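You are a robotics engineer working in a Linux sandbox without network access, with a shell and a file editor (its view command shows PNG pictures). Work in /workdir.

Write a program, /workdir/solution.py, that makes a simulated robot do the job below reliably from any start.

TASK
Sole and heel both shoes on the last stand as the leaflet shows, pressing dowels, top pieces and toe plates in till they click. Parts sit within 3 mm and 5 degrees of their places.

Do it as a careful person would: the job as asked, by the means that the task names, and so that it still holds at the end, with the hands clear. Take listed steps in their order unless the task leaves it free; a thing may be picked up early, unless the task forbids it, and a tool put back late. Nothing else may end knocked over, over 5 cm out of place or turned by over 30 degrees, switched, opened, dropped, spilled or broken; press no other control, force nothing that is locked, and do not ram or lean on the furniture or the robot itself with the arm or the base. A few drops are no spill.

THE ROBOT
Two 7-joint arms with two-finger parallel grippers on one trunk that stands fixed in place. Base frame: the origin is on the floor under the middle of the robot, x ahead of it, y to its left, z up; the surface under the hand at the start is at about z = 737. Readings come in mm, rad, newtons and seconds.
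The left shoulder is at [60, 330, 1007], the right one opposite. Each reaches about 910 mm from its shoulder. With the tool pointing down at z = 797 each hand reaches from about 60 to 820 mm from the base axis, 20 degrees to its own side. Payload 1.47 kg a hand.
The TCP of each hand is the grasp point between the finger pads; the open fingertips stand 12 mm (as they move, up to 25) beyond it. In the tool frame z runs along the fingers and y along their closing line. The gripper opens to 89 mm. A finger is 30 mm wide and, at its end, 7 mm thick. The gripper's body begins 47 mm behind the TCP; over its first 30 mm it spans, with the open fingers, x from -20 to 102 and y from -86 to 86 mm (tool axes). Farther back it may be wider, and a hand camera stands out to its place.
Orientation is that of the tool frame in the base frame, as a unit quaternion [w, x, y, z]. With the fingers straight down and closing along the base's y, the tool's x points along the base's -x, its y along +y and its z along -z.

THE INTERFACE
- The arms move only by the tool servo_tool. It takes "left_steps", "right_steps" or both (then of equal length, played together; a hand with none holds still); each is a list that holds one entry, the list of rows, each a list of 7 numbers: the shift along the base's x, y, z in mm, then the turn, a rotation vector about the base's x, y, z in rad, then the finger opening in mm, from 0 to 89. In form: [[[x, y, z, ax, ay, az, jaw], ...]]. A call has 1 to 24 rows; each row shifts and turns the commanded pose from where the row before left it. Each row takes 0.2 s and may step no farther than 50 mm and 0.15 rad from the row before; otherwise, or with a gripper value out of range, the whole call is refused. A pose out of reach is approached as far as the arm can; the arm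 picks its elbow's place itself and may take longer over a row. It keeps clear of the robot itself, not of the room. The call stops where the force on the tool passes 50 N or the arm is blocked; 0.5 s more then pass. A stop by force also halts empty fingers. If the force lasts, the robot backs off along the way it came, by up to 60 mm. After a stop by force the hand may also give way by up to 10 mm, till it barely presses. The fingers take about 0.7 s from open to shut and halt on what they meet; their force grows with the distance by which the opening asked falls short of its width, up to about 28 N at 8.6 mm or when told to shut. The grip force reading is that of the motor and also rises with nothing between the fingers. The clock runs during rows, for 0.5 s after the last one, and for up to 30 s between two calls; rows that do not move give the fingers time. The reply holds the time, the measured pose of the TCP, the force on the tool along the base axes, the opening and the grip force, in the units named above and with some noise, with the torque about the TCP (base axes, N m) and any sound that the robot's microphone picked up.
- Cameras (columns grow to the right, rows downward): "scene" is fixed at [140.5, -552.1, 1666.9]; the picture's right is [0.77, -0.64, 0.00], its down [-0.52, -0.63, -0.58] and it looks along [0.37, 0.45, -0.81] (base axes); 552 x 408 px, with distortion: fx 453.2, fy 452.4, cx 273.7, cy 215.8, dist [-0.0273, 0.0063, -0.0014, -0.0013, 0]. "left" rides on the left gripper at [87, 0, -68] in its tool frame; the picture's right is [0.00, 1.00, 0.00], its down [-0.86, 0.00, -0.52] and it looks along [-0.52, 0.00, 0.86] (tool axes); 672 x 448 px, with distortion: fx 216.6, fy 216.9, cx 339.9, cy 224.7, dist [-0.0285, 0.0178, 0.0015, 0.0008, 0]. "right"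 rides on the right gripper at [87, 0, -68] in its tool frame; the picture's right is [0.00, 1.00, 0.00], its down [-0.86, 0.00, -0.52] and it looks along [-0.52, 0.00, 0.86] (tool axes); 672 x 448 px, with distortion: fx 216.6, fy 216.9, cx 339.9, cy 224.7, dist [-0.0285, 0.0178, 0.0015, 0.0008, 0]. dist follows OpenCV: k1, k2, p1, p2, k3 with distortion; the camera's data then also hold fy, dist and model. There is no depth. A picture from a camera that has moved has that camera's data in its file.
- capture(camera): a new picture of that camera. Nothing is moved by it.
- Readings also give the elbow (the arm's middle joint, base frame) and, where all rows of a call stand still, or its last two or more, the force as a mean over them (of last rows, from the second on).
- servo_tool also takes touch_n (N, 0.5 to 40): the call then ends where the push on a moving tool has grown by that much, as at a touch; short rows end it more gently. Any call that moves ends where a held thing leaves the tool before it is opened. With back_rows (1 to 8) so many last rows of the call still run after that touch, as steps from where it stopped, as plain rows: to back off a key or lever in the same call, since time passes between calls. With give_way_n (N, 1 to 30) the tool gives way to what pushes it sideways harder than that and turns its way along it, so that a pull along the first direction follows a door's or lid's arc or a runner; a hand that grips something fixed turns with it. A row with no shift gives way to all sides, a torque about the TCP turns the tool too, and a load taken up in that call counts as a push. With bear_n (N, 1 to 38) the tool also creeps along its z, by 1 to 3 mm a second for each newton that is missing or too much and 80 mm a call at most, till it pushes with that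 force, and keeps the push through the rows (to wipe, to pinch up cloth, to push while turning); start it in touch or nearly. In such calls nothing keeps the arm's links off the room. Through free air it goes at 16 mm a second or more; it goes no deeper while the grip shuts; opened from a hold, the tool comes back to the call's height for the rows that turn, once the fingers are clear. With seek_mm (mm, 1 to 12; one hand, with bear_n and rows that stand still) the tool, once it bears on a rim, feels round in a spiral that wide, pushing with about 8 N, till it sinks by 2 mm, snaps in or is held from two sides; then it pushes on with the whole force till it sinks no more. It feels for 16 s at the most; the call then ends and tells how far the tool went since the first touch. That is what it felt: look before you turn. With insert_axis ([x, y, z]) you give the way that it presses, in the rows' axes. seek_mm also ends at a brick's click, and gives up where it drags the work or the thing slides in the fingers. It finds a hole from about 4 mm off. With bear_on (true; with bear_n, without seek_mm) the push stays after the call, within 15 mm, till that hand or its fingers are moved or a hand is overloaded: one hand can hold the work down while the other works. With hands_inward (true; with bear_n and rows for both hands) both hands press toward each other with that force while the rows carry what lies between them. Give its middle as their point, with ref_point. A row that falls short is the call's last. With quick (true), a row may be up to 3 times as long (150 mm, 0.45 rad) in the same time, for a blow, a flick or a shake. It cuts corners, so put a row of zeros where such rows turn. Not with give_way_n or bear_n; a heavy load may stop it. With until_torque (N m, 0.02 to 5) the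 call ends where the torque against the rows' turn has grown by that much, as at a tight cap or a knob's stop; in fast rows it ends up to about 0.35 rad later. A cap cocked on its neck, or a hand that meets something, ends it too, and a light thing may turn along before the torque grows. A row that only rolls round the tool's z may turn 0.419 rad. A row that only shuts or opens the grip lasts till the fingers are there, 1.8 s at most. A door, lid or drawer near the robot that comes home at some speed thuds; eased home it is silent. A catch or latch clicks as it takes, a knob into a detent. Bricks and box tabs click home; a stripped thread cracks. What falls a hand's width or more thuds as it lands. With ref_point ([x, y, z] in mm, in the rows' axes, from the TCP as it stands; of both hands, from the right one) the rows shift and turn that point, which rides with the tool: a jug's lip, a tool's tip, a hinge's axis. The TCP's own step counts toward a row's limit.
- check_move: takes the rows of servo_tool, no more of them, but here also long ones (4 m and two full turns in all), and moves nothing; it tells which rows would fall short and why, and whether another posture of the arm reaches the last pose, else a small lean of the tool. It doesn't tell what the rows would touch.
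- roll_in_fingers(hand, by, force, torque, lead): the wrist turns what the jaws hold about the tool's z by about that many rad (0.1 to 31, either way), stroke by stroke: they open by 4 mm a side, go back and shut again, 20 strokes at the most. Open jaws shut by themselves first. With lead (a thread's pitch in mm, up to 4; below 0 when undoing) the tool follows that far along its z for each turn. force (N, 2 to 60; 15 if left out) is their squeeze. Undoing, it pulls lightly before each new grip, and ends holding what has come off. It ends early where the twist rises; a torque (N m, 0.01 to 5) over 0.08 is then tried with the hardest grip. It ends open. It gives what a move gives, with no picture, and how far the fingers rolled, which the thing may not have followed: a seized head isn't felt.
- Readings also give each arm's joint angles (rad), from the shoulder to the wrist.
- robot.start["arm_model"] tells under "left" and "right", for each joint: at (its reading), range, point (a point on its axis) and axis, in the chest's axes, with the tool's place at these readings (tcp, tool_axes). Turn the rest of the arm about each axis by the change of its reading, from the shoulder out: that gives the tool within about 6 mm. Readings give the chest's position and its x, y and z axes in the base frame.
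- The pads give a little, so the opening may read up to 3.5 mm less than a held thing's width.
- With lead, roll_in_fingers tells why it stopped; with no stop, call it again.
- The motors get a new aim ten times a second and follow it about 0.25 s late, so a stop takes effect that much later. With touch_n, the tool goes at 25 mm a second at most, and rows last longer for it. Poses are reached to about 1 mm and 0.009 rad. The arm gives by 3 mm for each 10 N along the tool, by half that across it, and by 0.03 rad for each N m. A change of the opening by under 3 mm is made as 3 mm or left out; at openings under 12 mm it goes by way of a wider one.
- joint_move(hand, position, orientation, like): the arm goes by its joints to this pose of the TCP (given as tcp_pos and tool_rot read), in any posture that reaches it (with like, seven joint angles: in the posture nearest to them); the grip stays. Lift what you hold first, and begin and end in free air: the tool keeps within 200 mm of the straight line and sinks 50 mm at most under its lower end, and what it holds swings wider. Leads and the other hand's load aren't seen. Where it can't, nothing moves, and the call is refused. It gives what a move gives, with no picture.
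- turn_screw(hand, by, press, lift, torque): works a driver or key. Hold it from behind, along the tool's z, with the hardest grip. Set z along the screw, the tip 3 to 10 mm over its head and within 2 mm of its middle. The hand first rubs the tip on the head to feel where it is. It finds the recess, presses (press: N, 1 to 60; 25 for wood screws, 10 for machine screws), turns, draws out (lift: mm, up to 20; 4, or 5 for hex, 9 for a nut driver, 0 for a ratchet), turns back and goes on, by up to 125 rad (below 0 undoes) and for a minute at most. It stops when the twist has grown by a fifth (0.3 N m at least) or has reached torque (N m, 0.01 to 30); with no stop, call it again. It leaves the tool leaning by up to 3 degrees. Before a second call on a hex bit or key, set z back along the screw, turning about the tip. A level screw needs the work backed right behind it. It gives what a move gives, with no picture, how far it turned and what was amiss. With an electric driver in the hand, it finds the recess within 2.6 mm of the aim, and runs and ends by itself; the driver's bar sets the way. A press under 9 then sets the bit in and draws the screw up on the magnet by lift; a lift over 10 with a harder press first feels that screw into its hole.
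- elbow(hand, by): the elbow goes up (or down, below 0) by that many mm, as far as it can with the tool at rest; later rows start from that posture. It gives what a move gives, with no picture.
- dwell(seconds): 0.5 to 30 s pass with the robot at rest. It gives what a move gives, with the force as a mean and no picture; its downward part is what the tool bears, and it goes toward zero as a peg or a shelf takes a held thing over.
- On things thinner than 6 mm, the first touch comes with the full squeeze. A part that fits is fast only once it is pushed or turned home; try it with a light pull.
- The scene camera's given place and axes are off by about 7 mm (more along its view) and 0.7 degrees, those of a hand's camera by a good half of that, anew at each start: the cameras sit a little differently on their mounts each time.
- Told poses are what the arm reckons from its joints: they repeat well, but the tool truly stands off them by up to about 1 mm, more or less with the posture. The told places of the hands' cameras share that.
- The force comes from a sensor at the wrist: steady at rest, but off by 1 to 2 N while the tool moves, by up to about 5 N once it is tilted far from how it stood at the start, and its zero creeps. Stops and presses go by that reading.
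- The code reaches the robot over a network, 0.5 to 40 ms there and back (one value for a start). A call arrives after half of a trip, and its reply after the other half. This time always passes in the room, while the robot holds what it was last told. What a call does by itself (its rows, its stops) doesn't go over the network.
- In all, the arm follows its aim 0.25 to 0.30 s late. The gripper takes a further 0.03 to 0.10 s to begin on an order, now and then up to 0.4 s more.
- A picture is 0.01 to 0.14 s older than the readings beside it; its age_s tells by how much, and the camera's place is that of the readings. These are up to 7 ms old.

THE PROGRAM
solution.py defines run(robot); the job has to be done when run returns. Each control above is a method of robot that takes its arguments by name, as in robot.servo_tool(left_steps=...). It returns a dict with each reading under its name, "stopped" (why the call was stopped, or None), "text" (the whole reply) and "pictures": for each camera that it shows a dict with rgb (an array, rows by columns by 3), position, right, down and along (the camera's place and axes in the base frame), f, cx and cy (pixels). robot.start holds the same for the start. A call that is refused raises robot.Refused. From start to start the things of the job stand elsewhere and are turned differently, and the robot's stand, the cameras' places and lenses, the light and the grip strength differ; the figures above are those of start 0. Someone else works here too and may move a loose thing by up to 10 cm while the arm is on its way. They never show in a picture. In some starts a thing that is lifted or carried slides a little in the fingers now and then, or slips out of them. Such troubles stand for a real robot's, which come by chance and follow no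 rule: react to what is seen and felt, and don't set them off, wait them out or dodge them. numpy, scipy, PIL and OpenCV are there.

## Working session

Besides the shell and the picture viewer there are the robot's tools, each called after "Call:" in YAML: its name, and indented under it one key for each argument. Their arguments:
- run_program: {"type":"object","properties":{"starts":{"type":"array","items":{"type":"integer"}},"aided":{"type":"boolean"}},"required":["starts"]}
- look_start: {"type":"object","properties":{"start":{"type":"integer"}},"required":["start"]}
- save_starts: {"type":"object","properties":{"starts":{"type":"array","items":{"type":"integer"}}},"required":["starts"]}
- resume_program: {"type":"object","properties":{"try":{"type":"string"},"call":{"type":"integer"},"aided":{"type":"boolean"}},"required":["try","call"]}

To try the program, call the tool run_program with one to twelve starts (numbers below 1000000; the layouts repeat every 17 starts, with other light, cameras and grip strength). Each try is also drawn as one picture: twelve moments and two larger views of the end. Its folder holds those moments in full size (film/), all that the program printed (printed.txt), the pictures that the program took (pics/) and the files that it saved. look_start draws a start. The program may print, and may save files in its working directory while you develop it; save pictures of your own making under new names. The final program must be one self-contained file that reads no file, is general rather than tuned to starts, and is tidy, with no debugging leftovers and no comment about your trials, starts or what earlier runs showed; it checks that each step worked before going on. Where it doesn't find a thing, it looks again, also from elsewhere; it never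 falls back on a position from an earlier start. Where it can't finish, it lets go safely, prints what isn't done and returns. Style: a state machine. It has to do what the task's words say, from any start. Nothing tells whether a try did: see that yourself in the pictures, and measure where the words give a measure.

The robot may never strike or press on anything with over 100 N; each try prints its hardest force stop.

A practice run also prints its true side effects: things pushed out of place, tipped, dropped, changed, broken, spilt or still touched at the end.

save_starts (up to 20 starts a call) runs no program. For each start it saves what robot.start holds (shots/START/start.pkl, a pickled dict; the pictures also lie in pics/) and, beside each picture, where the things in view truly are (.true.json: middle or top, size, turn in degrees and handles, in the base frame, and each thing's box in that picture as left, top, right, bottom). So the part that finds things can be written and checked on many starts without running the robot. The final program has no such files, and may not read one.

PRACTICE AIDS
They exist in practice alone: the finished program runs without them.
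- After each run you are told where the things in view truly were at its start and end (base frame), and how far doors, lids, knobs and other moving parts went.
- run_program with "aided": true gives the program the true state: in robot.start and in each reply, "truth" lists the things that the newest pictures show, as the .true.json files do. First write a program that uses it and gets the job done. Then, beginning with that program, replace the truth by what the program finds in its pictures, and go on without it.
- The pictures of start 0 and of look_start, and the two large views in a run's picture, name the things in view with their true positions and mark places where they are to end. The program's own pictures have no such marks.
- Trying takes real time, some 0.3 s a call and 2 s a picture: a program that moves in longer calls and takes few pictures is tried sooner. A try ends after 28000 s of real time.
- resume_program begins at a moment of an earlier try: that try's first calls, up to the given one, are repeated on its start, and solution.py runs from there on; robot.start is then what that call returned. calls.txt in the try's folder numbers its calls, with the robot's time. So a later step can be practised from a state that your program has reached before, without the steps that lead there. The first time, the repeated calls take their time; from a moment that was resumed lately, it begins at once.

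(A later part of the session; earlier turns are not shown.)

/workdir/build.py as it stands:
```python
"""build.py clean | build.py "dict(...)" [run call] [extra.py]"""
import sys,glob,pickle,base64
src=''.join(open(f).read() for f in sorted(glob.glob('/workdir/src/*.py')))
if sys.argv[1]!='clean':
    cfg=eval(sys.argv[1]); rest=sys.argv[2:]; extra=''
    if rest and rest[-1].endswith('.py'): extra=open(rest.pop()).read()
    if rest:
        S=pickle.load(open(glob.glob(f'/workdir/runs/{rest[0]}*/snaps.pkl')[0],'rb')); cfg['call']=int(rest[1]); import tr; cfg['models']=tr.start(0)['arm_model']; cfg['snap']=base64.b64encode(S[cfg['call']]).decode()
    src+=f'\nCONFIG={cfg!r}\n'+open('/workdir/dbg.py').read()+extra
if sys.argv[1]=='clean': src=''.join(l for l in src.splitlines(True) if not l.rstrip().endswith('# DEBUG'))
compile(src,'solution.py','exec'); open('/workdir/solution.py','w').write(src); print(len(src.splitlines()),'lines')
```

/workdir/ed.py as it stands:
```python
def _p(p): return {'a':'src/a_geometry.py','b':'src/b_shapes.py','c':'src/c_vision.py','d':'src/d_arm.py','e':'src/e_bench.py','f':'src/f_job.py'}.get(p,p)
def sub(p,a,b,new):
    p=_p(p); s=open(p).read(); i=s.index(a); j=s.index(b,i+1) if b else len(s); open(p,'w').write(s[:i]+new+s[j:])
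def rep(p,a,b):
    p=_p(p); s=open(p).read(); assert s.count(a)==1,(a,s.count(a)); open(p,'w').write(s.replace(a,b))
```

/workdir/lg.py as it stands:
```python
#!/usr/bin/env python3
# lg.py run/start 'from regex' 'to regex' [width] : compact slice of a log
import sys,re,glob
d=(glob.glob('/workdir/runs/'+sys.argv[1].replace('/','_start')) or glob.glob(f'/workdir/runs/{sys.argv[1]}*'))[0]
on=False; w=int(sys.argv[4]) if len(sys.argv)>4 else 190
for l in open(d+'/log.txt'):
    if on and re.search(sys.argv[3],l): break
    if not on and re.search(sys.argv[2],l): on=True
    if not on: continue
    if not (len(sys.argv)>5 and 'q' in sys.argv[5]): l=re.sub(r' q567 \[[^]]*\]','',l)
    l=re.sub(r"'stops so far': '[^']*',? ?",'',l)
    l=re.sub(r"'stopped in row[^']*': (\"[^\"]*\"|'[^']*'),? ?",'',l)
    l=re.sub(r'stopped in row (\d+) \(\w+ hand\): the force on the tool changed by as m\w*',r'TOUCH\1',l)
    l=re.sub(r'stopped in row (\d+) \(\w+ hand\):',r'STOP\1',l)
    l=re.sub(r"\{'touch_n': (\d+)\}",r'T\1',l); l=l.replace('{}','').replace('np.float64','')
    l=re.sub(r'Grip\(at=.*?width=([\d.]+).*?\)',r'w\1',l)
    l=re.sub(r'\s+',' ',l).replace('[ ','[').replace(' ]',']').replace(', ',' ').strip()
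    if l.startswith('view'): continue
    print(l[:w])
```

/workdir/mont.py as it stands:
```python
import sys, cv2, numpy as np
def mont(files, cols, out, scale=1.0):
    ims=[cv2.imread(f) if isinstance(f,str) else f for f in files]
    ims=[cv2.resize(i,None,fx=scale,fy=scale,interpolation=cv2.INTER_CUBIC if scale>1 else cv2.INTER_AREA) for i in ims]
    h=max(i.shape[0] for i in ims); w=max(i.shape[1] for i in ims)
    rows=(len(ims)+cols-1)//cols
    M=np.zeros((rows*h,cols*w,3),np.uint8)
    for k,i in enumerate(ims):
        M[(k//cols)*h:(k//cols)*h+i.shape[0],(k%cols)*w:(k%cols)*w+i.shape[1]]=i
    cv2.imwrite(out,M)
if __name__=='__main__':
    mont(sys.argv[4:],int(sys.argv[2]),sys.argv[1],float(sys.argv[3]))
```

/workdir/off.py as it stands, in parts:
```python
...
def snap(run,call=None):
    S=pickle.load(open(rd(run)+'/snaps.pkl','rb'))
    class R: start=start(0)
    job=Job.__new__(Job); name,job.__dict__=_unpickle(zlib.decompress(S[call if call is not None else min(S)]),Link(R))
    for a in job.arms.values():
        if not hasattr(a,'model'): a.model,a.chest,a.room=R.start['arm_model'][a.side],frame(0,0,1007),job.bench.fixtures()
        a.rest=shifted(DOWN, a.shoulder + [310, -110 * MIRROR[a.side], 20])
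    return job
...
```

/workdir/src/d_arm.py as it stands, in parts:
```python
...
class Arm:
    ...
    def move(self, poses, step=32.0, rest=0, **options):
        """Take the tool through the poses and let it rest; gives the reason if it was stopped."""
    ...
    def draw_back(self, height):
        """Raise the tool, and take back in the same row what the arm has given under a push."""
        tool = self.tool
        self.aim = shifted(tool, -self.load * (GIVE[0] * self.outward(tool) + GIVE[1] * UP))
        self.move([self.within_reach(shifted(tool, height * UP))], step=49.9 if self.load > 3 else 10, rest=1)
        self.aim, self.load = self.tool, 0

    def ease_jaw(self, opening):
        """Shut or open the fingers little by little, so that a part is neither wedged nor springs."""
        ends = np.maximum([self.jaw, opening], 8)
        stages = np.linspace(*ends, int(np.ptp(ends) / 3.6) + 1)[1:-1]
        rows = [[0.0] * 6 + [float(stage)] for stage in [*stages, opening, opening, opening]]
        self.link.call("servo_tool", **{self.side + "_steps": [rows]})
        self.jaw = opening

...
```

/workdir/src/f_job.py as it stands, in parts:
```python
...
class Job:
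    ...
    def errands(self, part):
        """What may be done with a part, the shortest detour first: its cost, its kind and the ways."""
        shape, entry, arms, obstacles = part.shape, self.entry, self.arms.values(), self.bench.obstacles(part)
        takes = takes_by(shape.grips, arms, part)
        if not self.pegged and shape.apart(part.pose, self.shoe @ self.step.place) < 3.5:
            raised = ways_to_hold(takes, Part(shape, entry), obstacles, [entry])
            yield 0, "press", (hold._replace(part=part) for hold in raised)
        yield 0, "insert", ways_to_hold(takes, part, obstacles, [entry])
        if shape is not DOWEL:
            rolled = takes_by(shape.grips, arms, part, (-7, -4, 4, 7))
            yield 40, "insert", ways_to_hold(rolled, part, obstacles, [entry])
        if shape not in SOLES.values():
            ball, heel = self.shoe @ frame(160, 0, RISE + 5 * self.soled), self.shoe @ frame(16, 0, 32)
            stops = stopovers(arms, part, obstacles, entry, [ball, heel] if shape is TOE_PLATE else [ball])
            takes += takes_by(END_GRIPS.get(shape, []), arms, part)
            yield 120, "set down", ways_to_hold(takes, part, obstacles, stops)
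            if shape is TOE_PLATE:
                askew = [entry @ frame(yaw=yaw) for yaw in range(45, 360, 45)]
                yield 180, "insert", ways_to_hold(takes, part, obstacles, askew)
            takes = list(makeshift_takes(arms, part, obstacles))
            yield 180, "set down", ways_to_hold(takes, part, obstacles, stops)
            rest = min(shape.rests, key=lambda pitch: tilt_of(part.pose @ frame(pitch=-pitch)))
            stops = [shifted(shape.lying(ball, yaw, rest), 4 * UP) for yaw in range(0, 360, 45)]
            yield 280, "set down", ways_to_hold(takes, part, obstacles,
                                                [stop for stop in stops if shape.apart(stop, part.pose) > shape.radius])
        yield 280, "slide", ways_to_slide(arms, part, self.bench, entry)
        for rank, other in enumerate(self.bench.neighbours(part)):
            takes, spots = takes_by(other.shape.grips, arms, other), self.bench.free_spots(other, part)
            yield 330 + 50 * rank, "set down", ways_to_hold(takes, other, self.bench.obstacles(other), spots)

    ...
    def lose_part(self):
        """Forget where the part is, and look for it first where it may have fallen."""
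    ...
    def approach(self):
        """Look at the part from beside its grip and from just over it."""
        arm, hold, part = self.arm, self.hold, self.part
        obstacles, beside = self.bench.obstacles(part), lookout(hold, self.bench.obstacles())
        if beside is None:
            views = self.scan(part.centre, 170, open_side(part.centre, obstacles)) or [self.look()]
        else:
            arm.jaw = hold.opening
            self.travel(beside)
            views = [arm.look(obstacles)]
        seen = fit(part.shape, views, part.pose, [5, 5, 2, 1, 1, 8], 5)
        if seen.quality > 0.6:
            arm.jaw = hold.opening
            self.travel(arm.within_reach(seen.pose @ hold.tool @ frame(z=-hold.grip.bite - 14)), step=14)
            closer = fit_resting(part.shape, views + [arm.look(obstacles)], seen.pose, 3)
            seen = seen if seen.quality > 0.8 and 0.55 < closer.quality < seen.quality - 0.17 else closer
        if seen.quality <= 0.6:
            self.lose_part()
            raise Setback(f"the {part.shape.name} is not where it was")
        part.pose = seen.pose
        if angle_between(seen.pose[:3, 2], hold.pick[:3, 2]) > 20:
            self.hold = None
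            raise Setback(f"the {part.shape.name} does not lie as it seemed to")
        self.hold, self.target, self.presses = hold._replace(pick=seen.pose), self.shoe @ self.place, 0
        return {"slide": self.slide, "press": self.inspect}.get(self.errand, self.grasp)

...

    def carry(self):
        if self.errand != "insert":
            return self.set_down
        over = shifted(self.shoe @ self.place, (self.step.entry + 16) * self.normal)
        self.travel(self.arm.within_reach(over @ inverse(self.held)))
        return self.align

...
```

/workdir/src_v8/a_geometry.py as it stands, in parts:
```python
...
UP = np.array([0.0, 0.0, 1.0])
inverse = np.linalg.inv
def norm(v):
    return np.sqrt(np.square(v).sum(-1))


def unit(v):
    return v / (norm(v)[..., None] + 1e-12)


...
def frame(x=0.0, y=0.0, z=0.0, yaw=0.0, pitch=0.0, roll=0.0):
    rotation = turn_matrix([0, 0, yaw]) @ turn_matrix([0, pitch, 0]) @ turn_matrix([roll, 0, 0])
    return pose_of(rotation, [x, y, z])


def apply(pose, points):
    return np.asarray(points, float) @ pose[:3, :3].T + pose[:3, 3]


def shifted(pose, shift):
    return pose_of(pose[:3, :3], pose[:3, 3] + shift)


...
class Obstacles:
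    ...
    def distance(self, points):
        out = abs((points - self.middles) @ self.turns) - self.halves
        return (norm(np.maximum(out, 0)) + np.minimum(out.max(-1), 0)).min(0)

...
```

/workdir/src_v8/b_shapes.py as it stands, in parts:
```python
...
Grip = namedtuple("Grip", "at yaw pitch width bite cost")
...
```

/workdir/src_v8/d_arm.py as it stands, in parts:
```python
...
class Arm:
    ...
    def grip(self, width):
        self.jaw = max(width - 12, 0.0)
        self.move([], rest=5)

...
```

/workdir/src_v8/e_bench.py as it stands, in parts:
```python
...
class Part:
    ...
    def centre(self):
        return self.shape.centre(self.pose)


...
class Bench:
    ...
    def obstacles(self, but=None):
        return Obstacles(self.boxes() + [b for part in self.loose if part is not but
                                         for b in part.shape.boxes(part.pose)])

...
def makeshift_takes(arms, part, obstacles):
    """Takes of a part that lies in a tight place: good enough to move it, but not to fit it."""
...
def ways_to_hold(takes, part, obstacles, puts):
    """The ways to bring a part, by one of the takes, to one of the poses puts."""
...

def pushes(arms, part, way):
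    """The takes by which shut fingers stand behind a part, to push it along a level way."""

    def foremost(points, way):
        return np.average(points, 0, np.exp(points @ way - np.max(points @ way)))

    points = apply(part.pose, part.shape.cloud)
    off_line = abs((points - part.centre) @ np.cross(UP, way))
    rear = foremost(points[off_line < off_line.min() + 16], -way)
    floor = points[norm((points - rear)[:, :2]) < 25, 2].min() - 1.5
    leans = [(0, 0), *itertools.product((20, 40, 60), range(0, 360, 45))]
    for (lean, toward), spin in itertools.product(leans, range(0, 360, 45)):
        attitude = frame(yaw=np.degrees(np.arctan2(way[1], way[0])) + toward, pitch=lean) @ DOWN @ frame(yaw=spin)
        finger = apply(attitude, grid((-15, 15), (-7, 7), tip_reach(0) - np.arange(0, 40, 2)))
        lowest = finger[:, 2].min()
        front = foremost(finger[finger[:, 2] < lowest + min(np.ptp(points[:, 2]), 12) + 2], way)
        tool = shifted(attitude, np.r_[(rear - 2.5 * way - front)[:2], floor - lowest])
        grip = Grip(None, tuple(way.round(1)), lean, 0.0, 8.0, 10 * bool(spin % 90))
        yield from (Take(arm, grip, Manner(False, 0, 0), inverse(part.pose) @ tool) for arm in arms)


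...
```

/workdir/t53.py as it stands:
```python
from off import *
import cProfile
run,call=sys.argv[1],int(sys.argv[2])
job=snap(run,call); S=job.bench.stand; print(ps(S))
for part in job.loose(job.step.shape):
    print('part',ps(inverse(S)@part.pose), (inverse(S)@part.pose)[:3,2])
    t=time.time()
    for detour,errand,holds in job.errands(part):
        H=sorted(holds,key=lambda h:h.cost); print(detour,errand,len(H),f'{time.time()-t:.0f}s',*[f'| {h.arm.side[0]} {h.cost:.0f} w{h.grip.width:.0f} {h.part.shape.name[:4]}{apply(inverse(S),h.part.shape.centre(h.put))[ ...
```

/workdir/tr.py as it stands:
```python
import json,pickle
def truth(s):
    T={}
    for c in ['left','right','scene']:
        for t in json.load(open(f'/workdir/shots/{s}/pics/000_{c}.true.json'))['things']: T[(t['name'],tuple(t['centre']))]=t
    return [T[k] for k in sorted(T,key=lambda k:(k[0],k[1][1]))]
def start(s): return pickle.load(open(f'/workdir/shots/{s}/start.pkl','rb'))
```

```bash
cd /workdir && python3 - <<'E'
from ed import *
rep('e','''def pushes(arms, part, way):
    """The takes by which shut fingers stand behind a part, to push it along a level way."""
''','''def pushes(arms, part, way, height=-1.5):
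    """The takes by which shut fingers stand behind a part, at a height over its base, to push it along a way."""
''')
rep('e','''    floor = points[norm((points - rear)[:, :2]) < 25, 2].min() - 1.5
''','''    floor = points[norm((points - rear)[:, :2]) < 25, 2].min() + height
    overlap = max(min(np.ptp(points[:, 2]), 12) - height, 0) + 0.5
''')
rep('e','lowest + min(np.ptp(points[:, 2]), 12) + 2], way)','lowest + overlap], way)')
open('src/e_bench.py','a').write('''
def ways_to_rake(arms, part, obstacles):
    """The ways to draw a part, with a fingertip on its top, off a low edge against which it lies."""

    def room(shift):
        return obstacles.distance(apply(part.pose, part.shape.cloud) + shift + 14 * UP).min()

    shift = max((apply(frame(yaw=yaw), (far, 0, 0)) for far in (8, 12, 16) for yaw in range(0, 360, 10)), key=room)
    for height in (5, 8, 11) if room(shift) > room(0) + 4 else []:
        takes = [take._replace(grip=take.grip._replace(yaw=None, pitch=None, cost=take.grip.cost + height))
                 for take in pushes(arms, part, unit(shift), height)]
        yield from ways_to_hold(takes, part, obstacles, [shifted(part.pose, shift)])

''')
rep('f','''            takes = list(makeshift_takes(arms, part, obstacles))
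''','''            yield 180, "rake", ways_to_rake(arms, part, obstacles)
            takes = list(makeshift_takes(arms, part, obstacles))
''')
rep('f','{"slide": self.slide, "press": self.inspect}','{"slide": self.slide, "rake": self.rake, "press": self.inspect}')
rep('f','''    def carry(self):
''','''    def rake(self):
        """Bear on the edge behind the part with shut fingers, and draw them down over it."""
        arm, hold, part = self.arm, self.hold, self.part
        tool, way = hold.pick @ hold.tool, (part.shape.centre(hold.put) - part.centre) * [1, 1, 0]
        arm.ease_jaw(0)
        arm.move([shifted(tool, 4 * UP), shifted(tool, -8 * UP)], step=2, touch_n=3)
        arm.load = 4
        arm.move([shifted(arm.aim, way + 3 * unit(way))], step=1, bear_n=arm.load, insert_axis=[0, 0, -1])
        arm.draw_back(20)
        self.lose_part()
        return self.recover

    def carry(self):
''')
E
tail -22 src/e_bench.py | head -8; (python3 t53.py 046/3 487 | cut -c1-200;  python3 t53.py 046/15 159 | cut -c1-200 ) > o2.txt & (python3 t53.py 046/4 431 | cut -c1-200; python3 t53.py 046/9 468 | cut -c1-200) > o1.txt; wait; cat o2.txt o1.txt | grep -v ' 0 [0-9]*s'
```

```text
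        way = frame(yaw=yaw)[:3, 0]
        path = list(itertools.takewhile(free, (shifted(part.pose, far * way) for far in range(10, 141, 10))))
        for goal in itertools.islice(filter(easy, path[3::2]), 1):
            for hold in ways_to_hold(pushes(arms, part, way), part, obstacles, [goal]):
                tools = (shifted(blend(part.pose, goal, share) @ hold.tool, 2.5 * UP) for share in (0.25, 0.5, 0.75))
                if all(clearance(hold.arm, tool, 0, obstacles) > -0.5 for tool in tools):
                    yield hold._replace(cost=hold.cost + 0.4 * shape.apart(part.pose, goal))

>>> [402.06  12.96 871.93] yaw 6.7 tilt 0.0
>>> part [  32.2  -112.57 -120.94] yaw 91.8 tilt 90.5 [ 1.   -0.   -0.01]
>>> 180 rake 35 26s | r 91 w0 dowe None (0, 0, 0, 0) t40/40 | r 92 w0 dowe None (0, 0, 0, 0) t40/40
>>> 180 set down 4 39s | r 243 w40 dowe None (0, 0, 0, 0) t45/1 | r 273 w40 dowe None (0, 0, 0, 0) t44/1
>>> 280 set down 4 40s | r 244 w40 dowe None (0, 0, 0, 0) t45/1 | r 274 w40 dowe None (0, 0, 0, 0) t44/1
>>> [376.41  95.84 869.64] yaw -0.4 tilt 0.0
>>> part [  71.02 -246.13 -111.91] yaw 0.0 tilt 0.0 [-0.  0.  1.]
>>> 180 rake 383 19s | r 44 w0 shan None (0, 0, 0, 0) t0/0 | r 44 w0 shan None (0, 0, 0, 0) t0/0
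>>> 180 set down 8 32s | l 98 w66 shan None (0, 0, 0, 0) t0/0 | l 99 w66 shan None (0, 0, 0, 0) t0/0
>>> 280 set down 8 32s | l 99 w66 shan None (0, 0, 0, 0) t0/0 | l 99 w66 shan None (0, 0, 0, 0) t0/0
>>> 280 slide 29 45s | r 125 w0 shan None (0, 0, 0, 0) t20/20 | r 130 w0 shan None (0, 0, 0, 0) t20/20
>>> [403.03 -28.84 853.43] yaw 1.5 tilt 0.0
>>> part [  71.62  116.88 -118.46] yaw 91.3 tilt 90.0 [ 1.   -0.03 -0.  ]
>>> 330 set down 63 48s | l 45 w54 sole[360. 270.] (68, -2.7, np.float64(3.445945945945946)) (0, 0, 8, 0) t3/3 | l 45 w54 sole[360. 270.] (68, -2.7, np.float64(3.445945945945946)) (0, 0, 16, 0) t5/5
>>> [473.58  51.32 865.95] yaw -4.5 tilt 0.0
>>> part [  29.75  118.75 -118.71] yaw 101.2 tilt 90.0 [ 0.98  0.19 -0.  ]
>>> 180 rake 44 23s | l 51 w0 dowe None (0, 0, 0, 0) t20/20 | l 53 w0 dowe None (0, 0, 0, 0) t20/20
>>> 180 set down 8 36s | l 99 w40 dowe None (0, 0, 0, 0) t37/13 | l 108 w40 dowe None (0, 0, 0, 0) t45/20
>>> 280 set down 8 37s | l 98 w40 dowe None (0, 0, 0, 0) t37/13 | l 104 w40 dowe None (0, 0, 0, 0) t45/11
```

```bash
cd /workdir && python3 build.py "dict(state='plan', stop=8, cap=590)" 046_start3 492
```

```text
2399 lines
```

Call:
resume_program:
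  try: "046_start3"
  call: 492

```text
start 3: the program ran to its end; ended at 1674 s after 82 calls; force stops 0; side effects: none; picture: runs/049_start3/film.png
truly, at the start (base frame, mm): steel shank middle [497.0, -411.0, 768.0], turned 8.0 degrees; cork filler middle [555.0, -340.0, 768.0], turned 8.0 degrees; leather sole middle [527.0, -155.0, 776.0], turned 8.0 degrees; dark heel lift middle [441.0, -268.0, 769.0], turned 8.0 degrees; pale heel lift middle [639.0, -240.0, 769.0], turned 8.0 degrees; dark heel lift middle [540.0, -254.0, 769.0], turned 8.0 degrees; steel shank middle [419.0, 462.0, 768.0], turned 20.0 degrees; cork filler middle [504.0, 426.0, 768.0], turned 20.0 degrees; leather sole middle [567.0, 250.0, 776.0], turned 20.0 degrees; dark heel lift middle [437.0, 309.0, 769.0], turned 20.0 degrees; pale heel lift middle [625.0, 378.0, 769.0], turned 20.0 degrees; dark heel lift middle [531.0, 343.0, 769.0], turned 20.0 degrees; heel dowel middle [589.0, -397.0, 777.0], turned 8.0 degrees; heel dowel middle [633.0, -390.0, 777.0], turned 8.0 degrees; rubber top piece middle [453.0, -355.0, 770.0], turned 8.0 degrees; toe plate middle [444.0, -495.0, 756.0], turned 111.0 degrees
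truly, at the end (base frame, mm): steel shank middle [495.0, -36.0, 877.0], turned 8.0 degrees; cork filler middle [571.0, -27.0, 885.0], turned 7.0 degrees; leather sole middle [705.0, 49.0, 754.0], turned 7.0 degrees; dark heel lift middle [580.0, -480.0, 751.0], turned -82.0 degrees; pale heel lift middle [641.0, -249.0, 769.0], turned 9.0 degrees; dark heel lift middle [673.0, -470.0, 751.0], turned -82.0 degrees; cork filler middle [557.0, 92.0, 885.0], turned 7.0 degrees; dark heel lift middle [446.0, 261.0, 760.0], turned -59.0 degrees; heel dowel middle [409.0, -47.0, 879.0], turned 71.0 degrees; heel dowel middle [439.0, -101.0, 752.0], turned 85.0 degrees; rubber top piece middle [457.0, -367.0, 770.0], turned 9.0 degrees; toe plate middle [444.0, -495.0, 756.0], turned 111.0 degrees; heel dowel middle [439.0, -43.0, 879.0], turned -112.0 degrees; heel dowel middle [395.0, 73.0, 879.0], turned -30.0 degrees; rubber top piece middle [418.0, 340.0, 766.0], turned 3.0 degrees; toe plate middle [621.0, 143.0, 756.0], turned 6.0 degrees
HOLD r 74 0 (0, 0, 0, 0) via rake
tight
HOLD r 79 0 (0, 0, 0, 0) via rake
tight
mat moved [  2.13 -12.39   0.05] 0.39 0.81
HOLD l 118 0 (0, 0, 0, 0) via rake
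tight
HOLD r 77 0 (0, 0, 0, 0) via rake
tight
HOLD r 359 8 (0, 180, 32, 0) 
Setback: the fingers do not get round the part
Not done: dowel (left shoe), sole (left shoe), sole (right shoe), dark lift (right shoe), dark lift (left shoe), pale lift (left shoe), pale lift (right shoe), dark lift (right shoe), dark lift (left shoe), top piece (left shoe), top piece (right shoe), toe plate (right shoe), toe plate (left shoe)
calls 574 pics 23 real 409
```

```bash
cd /workdir && ./lg.py 049/3 '== plan' '== give_up' 170 | grep -E 'T3|bear_n|locate dowel|^plan|Setb|fit dowel v\[[0-9]+ ' | head -40; python3 off.py 2 1 049/3:3 4 8 12
```

```text
plan right cost 74 w0.0 (False 0 0 0) pick [474.94 -86.35 787.58] yaw -95.0 tilt 160.0 put [462.69 -96.63 787.58] yaw -95.0 tilt 160.0
fit dowel v[1 2] q0.61 s1.00 [446.42 -97. 752.87] yaw 97.9 tilt 91.8 d [0.24 0.17 0.87] [-0.25 2.06 -1.02]
fit dowel v[1 2] q0.62 s1.00 [446.51 -97.54 753.31] yaw 92.2 tilt 90.0 d [0.09 -0.54 0.44] [-0.48 -0.04 -2.18]
#499 t1384 r 17 [0.81 7.5 -28.67] j0 T3 -> [474.9 -87.0 787.2] F [-0.1 0.0 0.1] o 0.0 g 22.7 E-4/18/373 TOUCH14
#500 t1389 r 19 [-14.37 -12.07 0.] j0 {'bear_n': 4} -> [459.8 -98.6 783.5] F [0.8 0.0 2.1] o 0.0 g 22.8 E-4/17/355
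locate dowel v[3 4] 2.4s
locate dowel v[5 6] 2.0s [446.12 -96.37 750.63] yaw -84.4 tilt 90.0
plan right cost 79 w0.0 (False 0 0 0) pick [481.28 -102.56 780.97] yaw -5.0 tilt 140.0 put [469.03 -112.85 780.97] yaw -5.0 tilt 140.0
fit dowel v[7 8] q0.94 s0.44 [441.8 -95.34 747.17] yaw -69.2 tilt 87.3 d [-1.71 0.66 -2.1] [0.08 -2.11 -0.71]
fit dowel v[7 8] q0.91 s0.25 [441.97 -95.16 746.35] yaw -84.1 tilt 90.0 d [0.17 0.18 -0.82] [-0.08 -0.01 1.15]
#516 t1451 r 19 [0.27 15.34 -28.08] j0 T3 -> [476.6 -101.5 781.9] F [0.2 -0.5 -0.3] o 0.0 g 21.1 E-0/1/367 TOUCH14
#517 t1456 r 18 [-9.84 -13.94 0.] j0 {'bear_n': 4} -> [469.5 -113.3 776.4] F [1.7 3.6 4.3] o 0.0 g 21.1 E-0/2/358
locate dowel v[9 10] 2.2s [444.78 -98.34 752.8] yaw -84.0 tilt 90.4
plan left cost 118 w0.0 (False 0 0 0) pick [468.38 -96.96 785.49] yaw 17.5 tilt 140.0 put [464.27 -108.24 785.49] yaw 17.5 tilt 140.0
fit dowel v[11 12] q0.93 s1.00 [444.41 -99.26 752.16] yaw -84.3 tilt 90.4 d [-0.37 -0.93 -0.64] [0.08 -0.06 -0.2]
fit dowel v[11 12 13] q0.93 s0.83 [444.37 -98.85 752.06] yaw -85.8 tilt 89.2 d [-0.04 0.41 -0.1] [0.82 -1.12 -0.11]
#533 t1519 l 17 [4.22 13.19 -24.46] j0 T3 -> [467.2 -97.6 786.8] F [-0.1 -0.2 -0.4] o 0.0 g 22.7 E-11/22/609 TOUCH15
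#534 t1522 l 15 [-4.67 -13.59 0.] j0 {'bear_n': 4} -> [463.4 -111.7 780.0] F [1.0 -0.7 2.4] o 0.0 g 21.7 E-11/19/619
locate dowel v[14 15] 2.4s [444.84 -100.39 752.87] yaw 96.2 tilt 90.0
plan right cost 77 w0.0 (False 0 0 0) pick [482.19 -100.01 780.19] yaw 15.0 tilt 140.0 put [476.19 -110.4 780.19] yaw 15.0 tilt 140.0
fit dowel v[16 17] q0.93 s0.59 [446.95 -101.33 753.2] yaw 49.0 tilt 87.0 d [1.62 -1.15 1.24] [1.18 -1.67 -1.74]
fit dowel v[16 17] q0.80 s0.60 [446.89 -100.84 752.83] yaw 92.4 tilt 89.9 d [-0.05 0.48 -0.37] [1.63 -0.01 1.6]
#554 t1609 r 16 [-0.62 11.77 -24.96] j0 T3 -> [483.7 -102.6 780.9] F [0.0 -0.2 -0.2] o 0.0 g 22.7 E-0/1/409 TOUCH13
#555 t1613 r 16 [-9.94 -12.27 0.] j0 {'bear_n': 4} -> [473.7 -116.5 773.8] F [0.7 -1.1 2.5] o 0.0 g 23.2 E-0/1/399
locate dowel v[18 19] 2.2s
locate dowel v[20 21] 2.0s [438.37 -101. 753.53] yaw -94.9 tilt 90.1
plan right cost 359 w8.0 (False 180 32 0) pick [452.79 -110.47 777.02] yaw 6.9 tilt 143.1 put [439.77 56.06 900.06] yaw 126.7 tilt 122.0
fit dowel v[22 23] q0.81 s1.00 [438.82 -100.84 752.56] yaw -94.6 tilt 90.2 d [-0.83 0.69 -0.78] [0.03 0.01 1.7]
>>> Setback: the fingers do not get round the part
```

View /workdir/v/a.png

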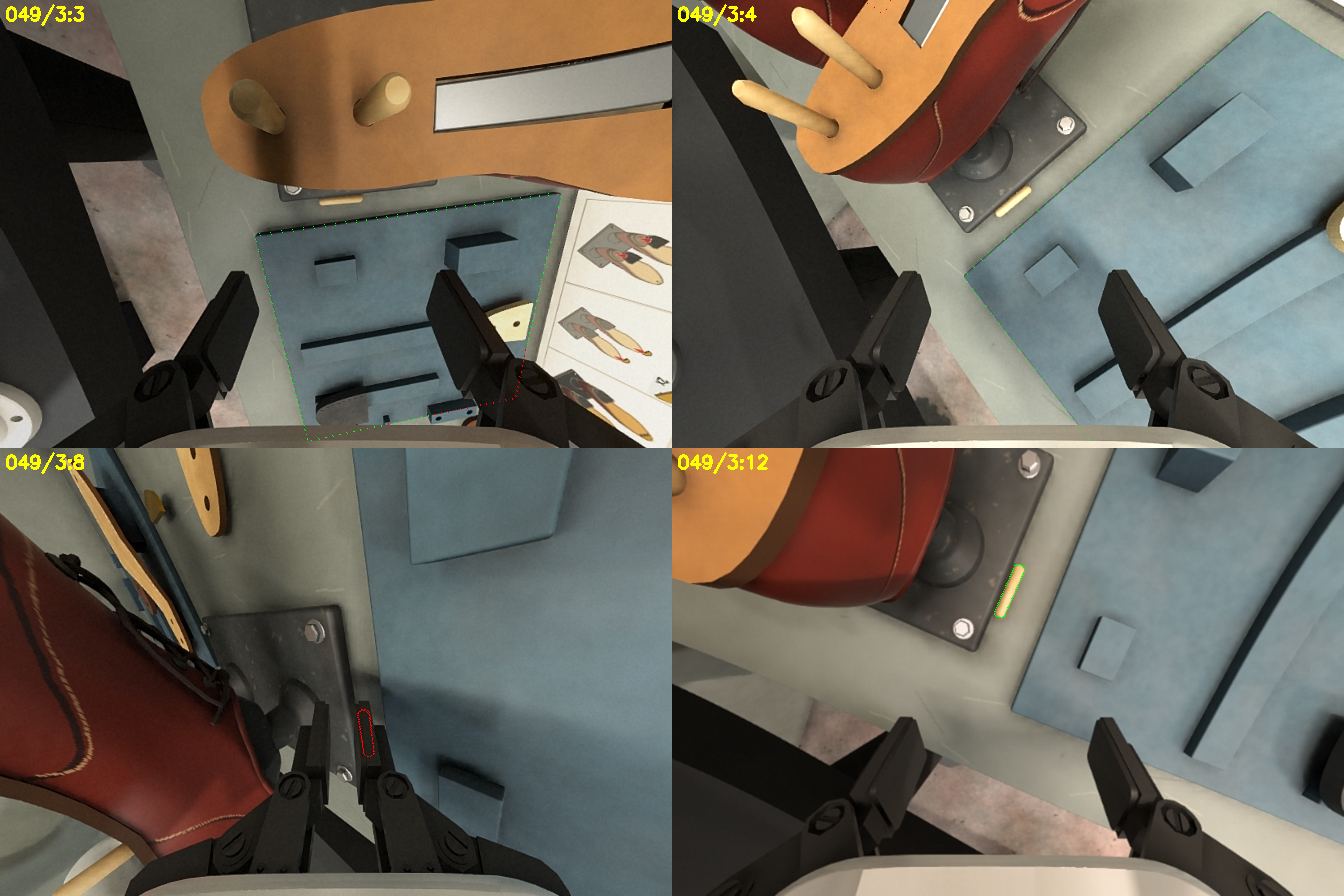

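```bash
cd /workdir && python3 - <<'E'
from ed import *
sub('e','    shift = max((apply(frame(yaw=yaw), (far, 0, 0)) for far in (8, 12, 16)',None,
'''    way = max((frame(yaw=yaw)[:3, 0] for yaw in range(0, 360, 10)), key=room)
    if room(7 * way) > room(0) + 4:
        behind = Part(part.shape, shifted(part.pose, -5 * way))
        grip = Grip(None, None, None, 0.0, 8.0, 0)
        takes = [take._replace(grip=grip, tool=inverse(part.pose) @ behind.pose @ take.tool)
                 for take in pushes(arms, behind, way, 13)]
        yield from ways_to_hold(takes, part, obstacles, [shifted(part.pose, 20 * way - 5 * UP)])

''')
rep('f','way + 3 * unit(way))]','way)]')
E
python3 t53.py 046/3 487 | cut -c1-200 | grep rake;  python3 build.py "dict(state='plan', stop=8, cap=590)" 046_start3 492
```

```text
>>> 180 rake 16 24s | r 79 w0 dowe None (0, 0, 0, 0) t40/40 | r 83 w0 dowe None (0, 0, 0, 0) t40/40
2401 lines
```

Call:
resume_program:
  try: "046_start3"
  call: 492

```text
start 3: the program ran to its end; ended at 1636 s after 70 calls; force stops 0; side effects: none; picture: runs/050_start3/film.png
truly, at the start (base frame, mm): steel shank middle [497.0, -411.0, 768.0], turned 8.0 degrees; cork filler middle [555.0, -340.0, 768.0], turned 8.0 degrees; leather sole middle [527.0, -155.0, 776.0], turned 8.0 degrees; dark heel lift middle [441.0, -268.0, 769.0], turned 8.0 degrees; pale heel lift middle [639.0, -240.0, 769.0], turned 8.0 degrees; dark heel lift middle [540.0, -254.0, 769.0], turned 8.0 degrees; steel shank middle [419.0, 462.0, 768.0], turned 20.0 degrees; cork filler middle [504.0, 426.0, 768.0], turned 20.0 degrees; leather sole middle [567.0, 250.0, 776.0], turned 20.0 degrees; dark heel lift middle [437.0, 309.0, 769.0], turned 20.0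 degrees; pale heel lift middle [625.0, 378.0, 769.0], turned 20.0 degrees; dark heel lift middle [531.0, 343.0, 769.0], turned 20.0 degrees; heel dowel middle [589.0, -397.0, 777.0], turned 8.0 degrees; heel dowel middle [633.0, -390.0, 777.0], turned 8.0 degrees; rubber top piece middle [453.0, -355.0, 770.0], turned 8.0 degrees; toe plate middle [444.0, -495.0, 756.0], turned 111.0 degrees
truly, at the end (base frame, mm): steel shank middle [495.0, -36.0, 877.0], turned 8.0 degrees; cork filler middle [571.0, -27.0, 885.0], turned 7.0 degrees; leather sole middle [705.0, 49.0, 754.0], turned 7.0 degrees; dark heel lift middle [580.0, -480.0, 751.0], turned -82.0 degrees; pale heel lift middle [642.0, -247.0, 769.0], turned 9.0 degrees; dark heel lift middle [673.0, -470.0, 751.0], turned -82.0 degrees; cork filler middle [557.0, 92.0, 885.0], turned 7.0 degrees; dark heel lift middle [446.0, 261.0, 760.0], turned -59.0 degrees; heel dowel middle [409.0, -47.0, 879.0], turned 71.0 degrees; heel dowel middle [448.0, -100.0, 752.0], turned -85.0 degrees; rubber top piece middle [458.0, -364.0, 770.0], turned 9.0 degrees; toe plate middle [444.0, -495.0, 756.0], turned 111.0 degrees; heel dowel middle [439.0, -43.0, 879.0], turned -112.0 degrees; heel dowel middle [395.0, 73.0, 879.0], turned -30.0 degrees; rubber top piece middle [418.0, 340.0, 766.0], turned 3.0 degrees; toe plate middle [621.0, 143.0, 756.0], turned 6.0 degrees
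HOLD r 69 0 (0, 0, 0, 0) via rake
tight
mat moved [ 3.52 -9.59  0.14] 0.4 0.82
HOLD r 64 0 (0, 0, 0, 0) via rake
tight
HOLD l 91 0 (0, 0, 0, 0) via rake
HOLD r 59 0 (0, 0, 0, 0) via rake
HOLD l 126 40 (0, 0, 0, 0) via set down
Setback: the fingers do not get round the part
Not done: dowel (left shoe), sole (left shoe), sole (right shoe), dark lift (right shoe), dark lift (left shoe), pale lift (left shoe), pale lift (right shoe), dark lift (right shoe), dark lift (left shoe), top piece (left shoe), top piece (right shoe), toe plate (right shoe), toe plate (left shoe)
calls 562 pics 18 real 334
```

```bash
cd /workdir && ./lg.py 050/3 '== plan' '== give_up' 170 | grep -E 'T3|T5|bear_n|locate dowel|^plan|Setb|fit dowel v\[[0-9]+ ' | head -40
```

```text
plan right cost 69 w0.0 (False 0 0 0) pick [430.27 -98.56 784.66] yaw 10.0 tilt 140.0 put [433.74 -118.26 779.66] yaw 10.0 tilt 140.0
fit dowel v[1 2] q0.81 s0.95 [446.17 -97.52 753.63] yaw 84.2 tilt 85.1 d [-0.15 -0.05 1.62] [0.53 -4.68 -2.33]
fit dowel v[1 2] q0.80 s0.93 [446.32 -98.31 755.18] yaw 96.3 tilt 90.1 d [0.15 -0.79 1.55] [0.34 0.14 2.67]
#498 t1377 r 16 [-2.15 12.78 -21.57] j0 T3 -> [431.2 -100.4 781.7] F [-0.1 -0.3 0.0] o 0.0 g 22.7 E-12/54/357 TOUCH16
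#499 t1381 r 19 [3.52 -18.41 0.] j0 {'bear_n': 4} -> [434.6 -118.2 775.1] F [-1.3 2.3 3.1] o 0.0 g 23.0 E-12/55/357
locate dowel v[3 4] 2.2s [447.05 -98.82 753.56] yaw -85.0 tilt 90.0
plan right cost 64 w0.0 (False 0 0 0) pick [429.83 -100.19 785.89] yaw 10.0 tilt 140.0 put [433.3 -119.89 780.89] yaw 10.0 tilt 140.0
fit dowel v[5 6] q0.74 s0.98 [447.13 -99.64 753.82] yaw -63.1 tilt 84.5 d [-0.6 -0.36 -0.82] [-1.85 -5.74 -2.55]
fit dowel v[5 6] q0.70 s0.97 [446.48 -99.75 753.93] yaw -84.6 tilt 90.2 d [-0.65 -0.11 0.11] [-3.3 -0.03 2.73]
#510 t1422 r 18 [-4.15 16.47 -25.67] j0 T3 -> [429.0 -98.1 782.9] F [0.1 -0.5 -0.1] o 0.0 g 20.5 E-12/57/355 TOUCH17
#511 t1427 r 20 [4.05 -18.77 0.] j0 {'bear_n': 4} -> [432.8 -116.6 777.2] F [-1.2 -1.0 2.1] o 0.0 g 21.2 E-12/56/355
locate dowel v[7 8] 2.2s [447.21 -100.56 753.7] yaw -84.8 tilt 90.0
plan left cost 91 w0.0 (False 0 0 0) pick [427.61 -86.13 790.92] yaw -80.0 tilt 160.0 put [431.08 -105.83 785.92] yaw -80.0 tilt 160.0
fit dowel v[9 10] q0.94 s1.00 [446.34 -101.46 752.13] yaw -111.6 tilt 91.4 d [1.52 0.31 -2.08] [-0.89 1.16 1.2]
fit dowel v[9 10] q0.93 s1.00 [446.33 -101.02 751.69] yaw -84.7 tilt 90.0 d [-0.01 0.44 -0.43] [-0.27 -0.02 -1.34]
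#527 t1490 l 18 [-0.01 8.84 -31.55] j0 T3 -> [426.3 -86.2 787.7] F [0.3 -0.4 -0.5] o 0.0 g 22.2 E-16/46/555 TOUCH16
#528 t1495 l 20 [4.36 -19.24 0.] j0 {'bear_n': 4} -> [430.6 -105.9 781.6] F [0.0 0.6 2.7] o 0.0 g 22.7 E-17/44/573
locate dowel v[11 12] 2.3s [447.11 -100.52 753.17] yaw 96.6 tilt 90.0
plan right cost 59 w0.0 (False 0 0 0) pick [427.14 -86.02 790.4] yaw -80.0 tilt 160.0 put [430.61 -105.72 785.4] yaw -80.0 tilt 160.0
fit dowel v[13 14] q0.84 s1.00 [446.91 -100.55 752.52] yaw 78.7 tilt 89.7 d [0.53 -0.23 -1.07] [-0.06 -0.48 0.69]
fit dowel v[13 14] q0.83 s1.00 [446.92 -100.58 752.55] yaw 94.4 tilt 90.0 d [0.01 -0.03 0.03] [-0.67 -0.07 0.23]
#542 t1557 r 17 [-1.19 7.3 -30.01] j0 T3 -> [427.1 -86.5 787.9] F [0.0 0.1 -0.1] o 0.0 g 22.8 E-11/53/349 TOUCH15
#543 t1562 r 20 [3.66 -19.63 0.] j0 {'bear_n': 4} -> [431.0 -106.4 781.7] F [-1.0 0.2 2.1] o 0.0 g 22.9 E-11/53/346
locate dowel v[15 16] 2.2s [447.31 -100.4 753.4] yaw -85.0 tilt 90.0
plan left cost 126 w40.008048525050356 (False 0 0 0) pick [448.16 -107.66 773.45] yaw -83.3 tilt 158.8 put [555.85 94.93 912.27] yaw -21.8 tilt 178.2
fit dowel v[17 18] q0.96 s1.00 [446.36 -101.48 752.03] yaw -84.7 tilt 90.2 d [-0.26 -0.51 -0.1] [-0.41 0.09 0.37]
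fit dowel v[17 18] q0.96 s1.00 [446.32 -101.48 752.03] yaw -84.1 tilt 90.0 d [-0.03 0. 0.] [-1.04 -0.11 -0.21]
#559 t1625 l 6 [-0.73 6.82 -18.67] j53 T5 -> [447.5 -109.5 777.7] F [-0.1 -0.1 -0.2] o 53.2 g 0.1 E-18/44/584 TOUCH6
>>> Setback: the fingers do not get round the part
```

```bash
cd /workdir && cp src_v8/e_bench.py src/e_bench.py && python3 - <<'E'
from ed import *
rep('f','''            yield 180, "rake", ways_to_rake(arms, part, obstacles)
''','')
rep('f','"rake": self.rake, ','')
sub('f','    def rake(self):','    def carry(self):','')
E
diff -r src src_v8 | grep -c '^[<>]'; cat t22.py; ./lg.py 046/1 '== plan \[2\]' '== give_up' 200 | grep -E '^plan|locate cork|HOLD' | head -8;  ./lg.py 046/6 '#485 ' '== give_up' 200 | grep -E '^plan|FOUND|Setb' | head -24
```

```text
55
from t20 import *
for L in range(17):
    job=mk(L); o=[]; all_=leaflet_steps()
    for i,st in enumerate(all_[:18]):
        job.steps=all_[i:]; job.use=lambda a:None; t=time.time()
        import off; lg=off._log; off._log=lambda *a:None
        try: job.plan()
        except Setback: o.append(f'{i}:NONE'); continue
        finally: off._log=lg
        h=job.hold; o.append(f'{h.arm.side[0]}{h.cost:.0f}'+(f'/{job.errand}{(h.put-h.pick)[:2,3].round()}{tuple(map(int,h.manner))}' if job.errand!='insert' else ''))
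        job.part.pose=job.shoe@st.place; job.bench.loose.remove(job.part); job.bench.fitted.append(job.part)
    print(L,*o)
plan left cost 59 w62.2 (False 180 0 0) pick [460.8 454.11 778.83] yaw 93.8 tilt 180.0 put [476.25 148.17 901.09] yaw -27.2 tilt 180.0
>>> HOLD l 59 62 (0 180 0 0) via set down
locate cork filler v[43 44] 12.4s [547.37 293.97 885.19] yaw -117.2 tilt 0.0
plan left cost 71 w62.2 (False 180 0 0) pick [475.95 148.53 901.23] yaw -27.2 tilt 180.0 put [476.25 148.17 901.09] yaw -27.2 tilt 180.0
>>> HOLD l 71 62 (0 180 0 0) via set down
locate cork filler v[47 48] 11.7s [547.56 293.89 884.99] yaw -117.1 tilt 0.0
plan left cost 100 w62.2 (False 180 0 0) pick [476.34 148.35 901.] yaw -27.1 tilt 180.0 put [476.25 148.17 901.09] yaw -27.2 tilt 180.0
>>> HOLD l 100 62 (0 180 0 0) via set down
```

```bash
cd /workdir && grep -E '^== plan \[2\]' runs/046_start1/log.txt | awk '{printf "%s ", $8}'; echo; cat > t71.py <<'E'
from off import *
job=snap('046/1',299); S=job.bench.stand
for p in job.bench.loose: say(p.shape.name, ps(inverse(S)@p.pose))
say(ps(S), ps(job.entry), job.arm.side, [ps(a.stand) for a in job.arms.values()])
E
python3 t71.py; python3 t53.py 046/1 299 | cut -c1-250; ./lg.py 046/6 '== plan \[7\] dowel left call 485' '== give_up' 200 | grep -E '^plan|FOUND|Setb' | head -24
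```

```text
299 324 342 362 380 396 413 436 457 484 503 
sole [ 287.72  -16.41 -118.85] yaw 49.5 tilt 4.5
top piece [  46.    360.61 -100.67] yaw 1.2 tilt 0.0
dark lift [  46.66  272.44 -102.56] yaw 0.7 tilt 0.0
dark lift [ 147.33  273.78 -102.24] yaw 0.8 tilt 0.0
pale lift [ 247.67  274.94 -102.95] yaw 0.7 tilt 0.0
cork filler [   1.57  358.76 -105.16] yaw 0.8 tilt 0.0
toe plate [ 182.87  195.96 -101.44] yaw 4.0 tilt 0.0
dowel [187.79 422.3  -97.3 ] yaw -7.0 tilt 0.0
dowel [233.62 423.06 -98.58] yaw -5.7 tilt 0.0
sole [ -25.06 -157.91 -100.23] yaw -1.1 tilt 0.1
top piece [ -41.57 -346.21  -97.27] yaw -0.9 tilt 1.5
dark lift [ -40.64 -257.68  -99.96] yaw -1.1 tilt 2.2
dark lift [  60.03 -259.8   -98.86] yaw -1.1 tilt 0.0
pale lift [ 159.82 -261.78  -98.97] yaw -1.1 tilt 0.0
cork filler [ -86.37 -343.55 -101.77] yaw -1.2 tilt 0.0
toe plate [  18.78 -499.55 -107.72] yaw -155.3 tilt 0.0
dowel [ 144.26 -409.76  -95.79] yaw -2.6 tilt 0.0
dowel [  99.62 -408.93  -95.93] yaw -0.6 tilt 0.0
[316.8   81.99 867.93] yaw 3.0 tilt 0.0 [400.3  145.92 875.8 ] yaw 2.8 tilt 11.5 left ['[316.84  81.75 866.05] yaw 2.8 tilt 0.0', '[316.8   81.99 867.93] yaw 3.0 tilt 0.0']
>>> [316.8   81.99 867.93] yaw 3.0 tilt 0.0
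plan left cost 117 w8.0 (False 180 32 0) pick [696.26 190.67 905.83] yaw 95.1 tilt 148.0 put [566.53 192.63 890.45] yaw -84.7 tilt 122.0
>>> Setback: the dowel is not where it was
>>> FOUND [160. 55. 19.] t90/90 err [0. -1. 1.]
plan left cost 33 w39.9983749182624 (False 0 0 0) pick [698.29 175.6 903.38] yaw 5.4 tilt 180.0 put [693.25 177.64 902.66] yaw -24.7 tilt 170.2
>>> Setback: the grip has missed
>>> FOUND [160. 55. 18.] t90/90 err [0. -1. -0.]
plan left cost 37 w39.99837485909471 (False 0 0 0) pick [698.11 175.57 902.12] yaw 5.4 tilt 180.0 put [692.83 177.83 902.1] yaw -24.7 tilt 168.7
>>> FOUND [159. 55. 20.] t90/90 err [-0. -1. 1.]
plan left cost 53 w40.05374036901941 (False 0 0 0) pick [686.24 180.2 903.28] yaw -31.6 tilt 176.2 put [691.13 183.86 904.28] yaw -64.0 tilt 168.0
>>> Setback: the grip has missed
>>> FOUND [168. 59. 19.] t90/90 err [0. -0. -0.]
plan left cost 76 w8.0 (False 0 -8 0) pick [712.67 209.11 903.36] yaw -111.9 tilt 168.7 put [683.62 200.44 903.95] yaw -54.7 tilt 172.0
>>> Setback: the grip has missed
>>> FOUND [169. 59. 20.] t90/90 err [0. -1. 1.]
plan left cost 39 w8.0 (False 0 0 0) pick [703.02 181.11 902.84] yaw 69.9 tilt 171.2 put [700.57 176.47 902.11] yaw -54.7 tilt 180.0
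>>> FOUND [163. 55. 20.] t90/90 err [-0. -2. 1.]
plan left cost 66 w8.0 (False 180 8 0) pick [709.68 154.37 904.47] yaw -54.2 tilt 166.3 put [700.68 153.48 903.95] yaw -84.7 tilt 172.0
>>> Setback: the grip has missed
>>> FOUND [162. 58. 20.] t90/90 err [-0. -2. 1.]
plan left cost 120 w8.0 (False 180 8 0) pick [711.99 151.72 903.87] yaw -53.0 tilt 163.5 put [701.32 146.51 903.95] yaw -84.7 tilt 172.0
>>> Setback: the grip has missed
>>> FOUND [163. 59. 20.] t90/90 err [1. -2. 1.]
plan left cost 31 w39.998374827636866 (False 0 0 0) pick [700.78 179.39 902.3] yaw 34.6 tilt 180.0 put [691.88 179.84 904.88] yaw -39.7 tilt 165.7
```

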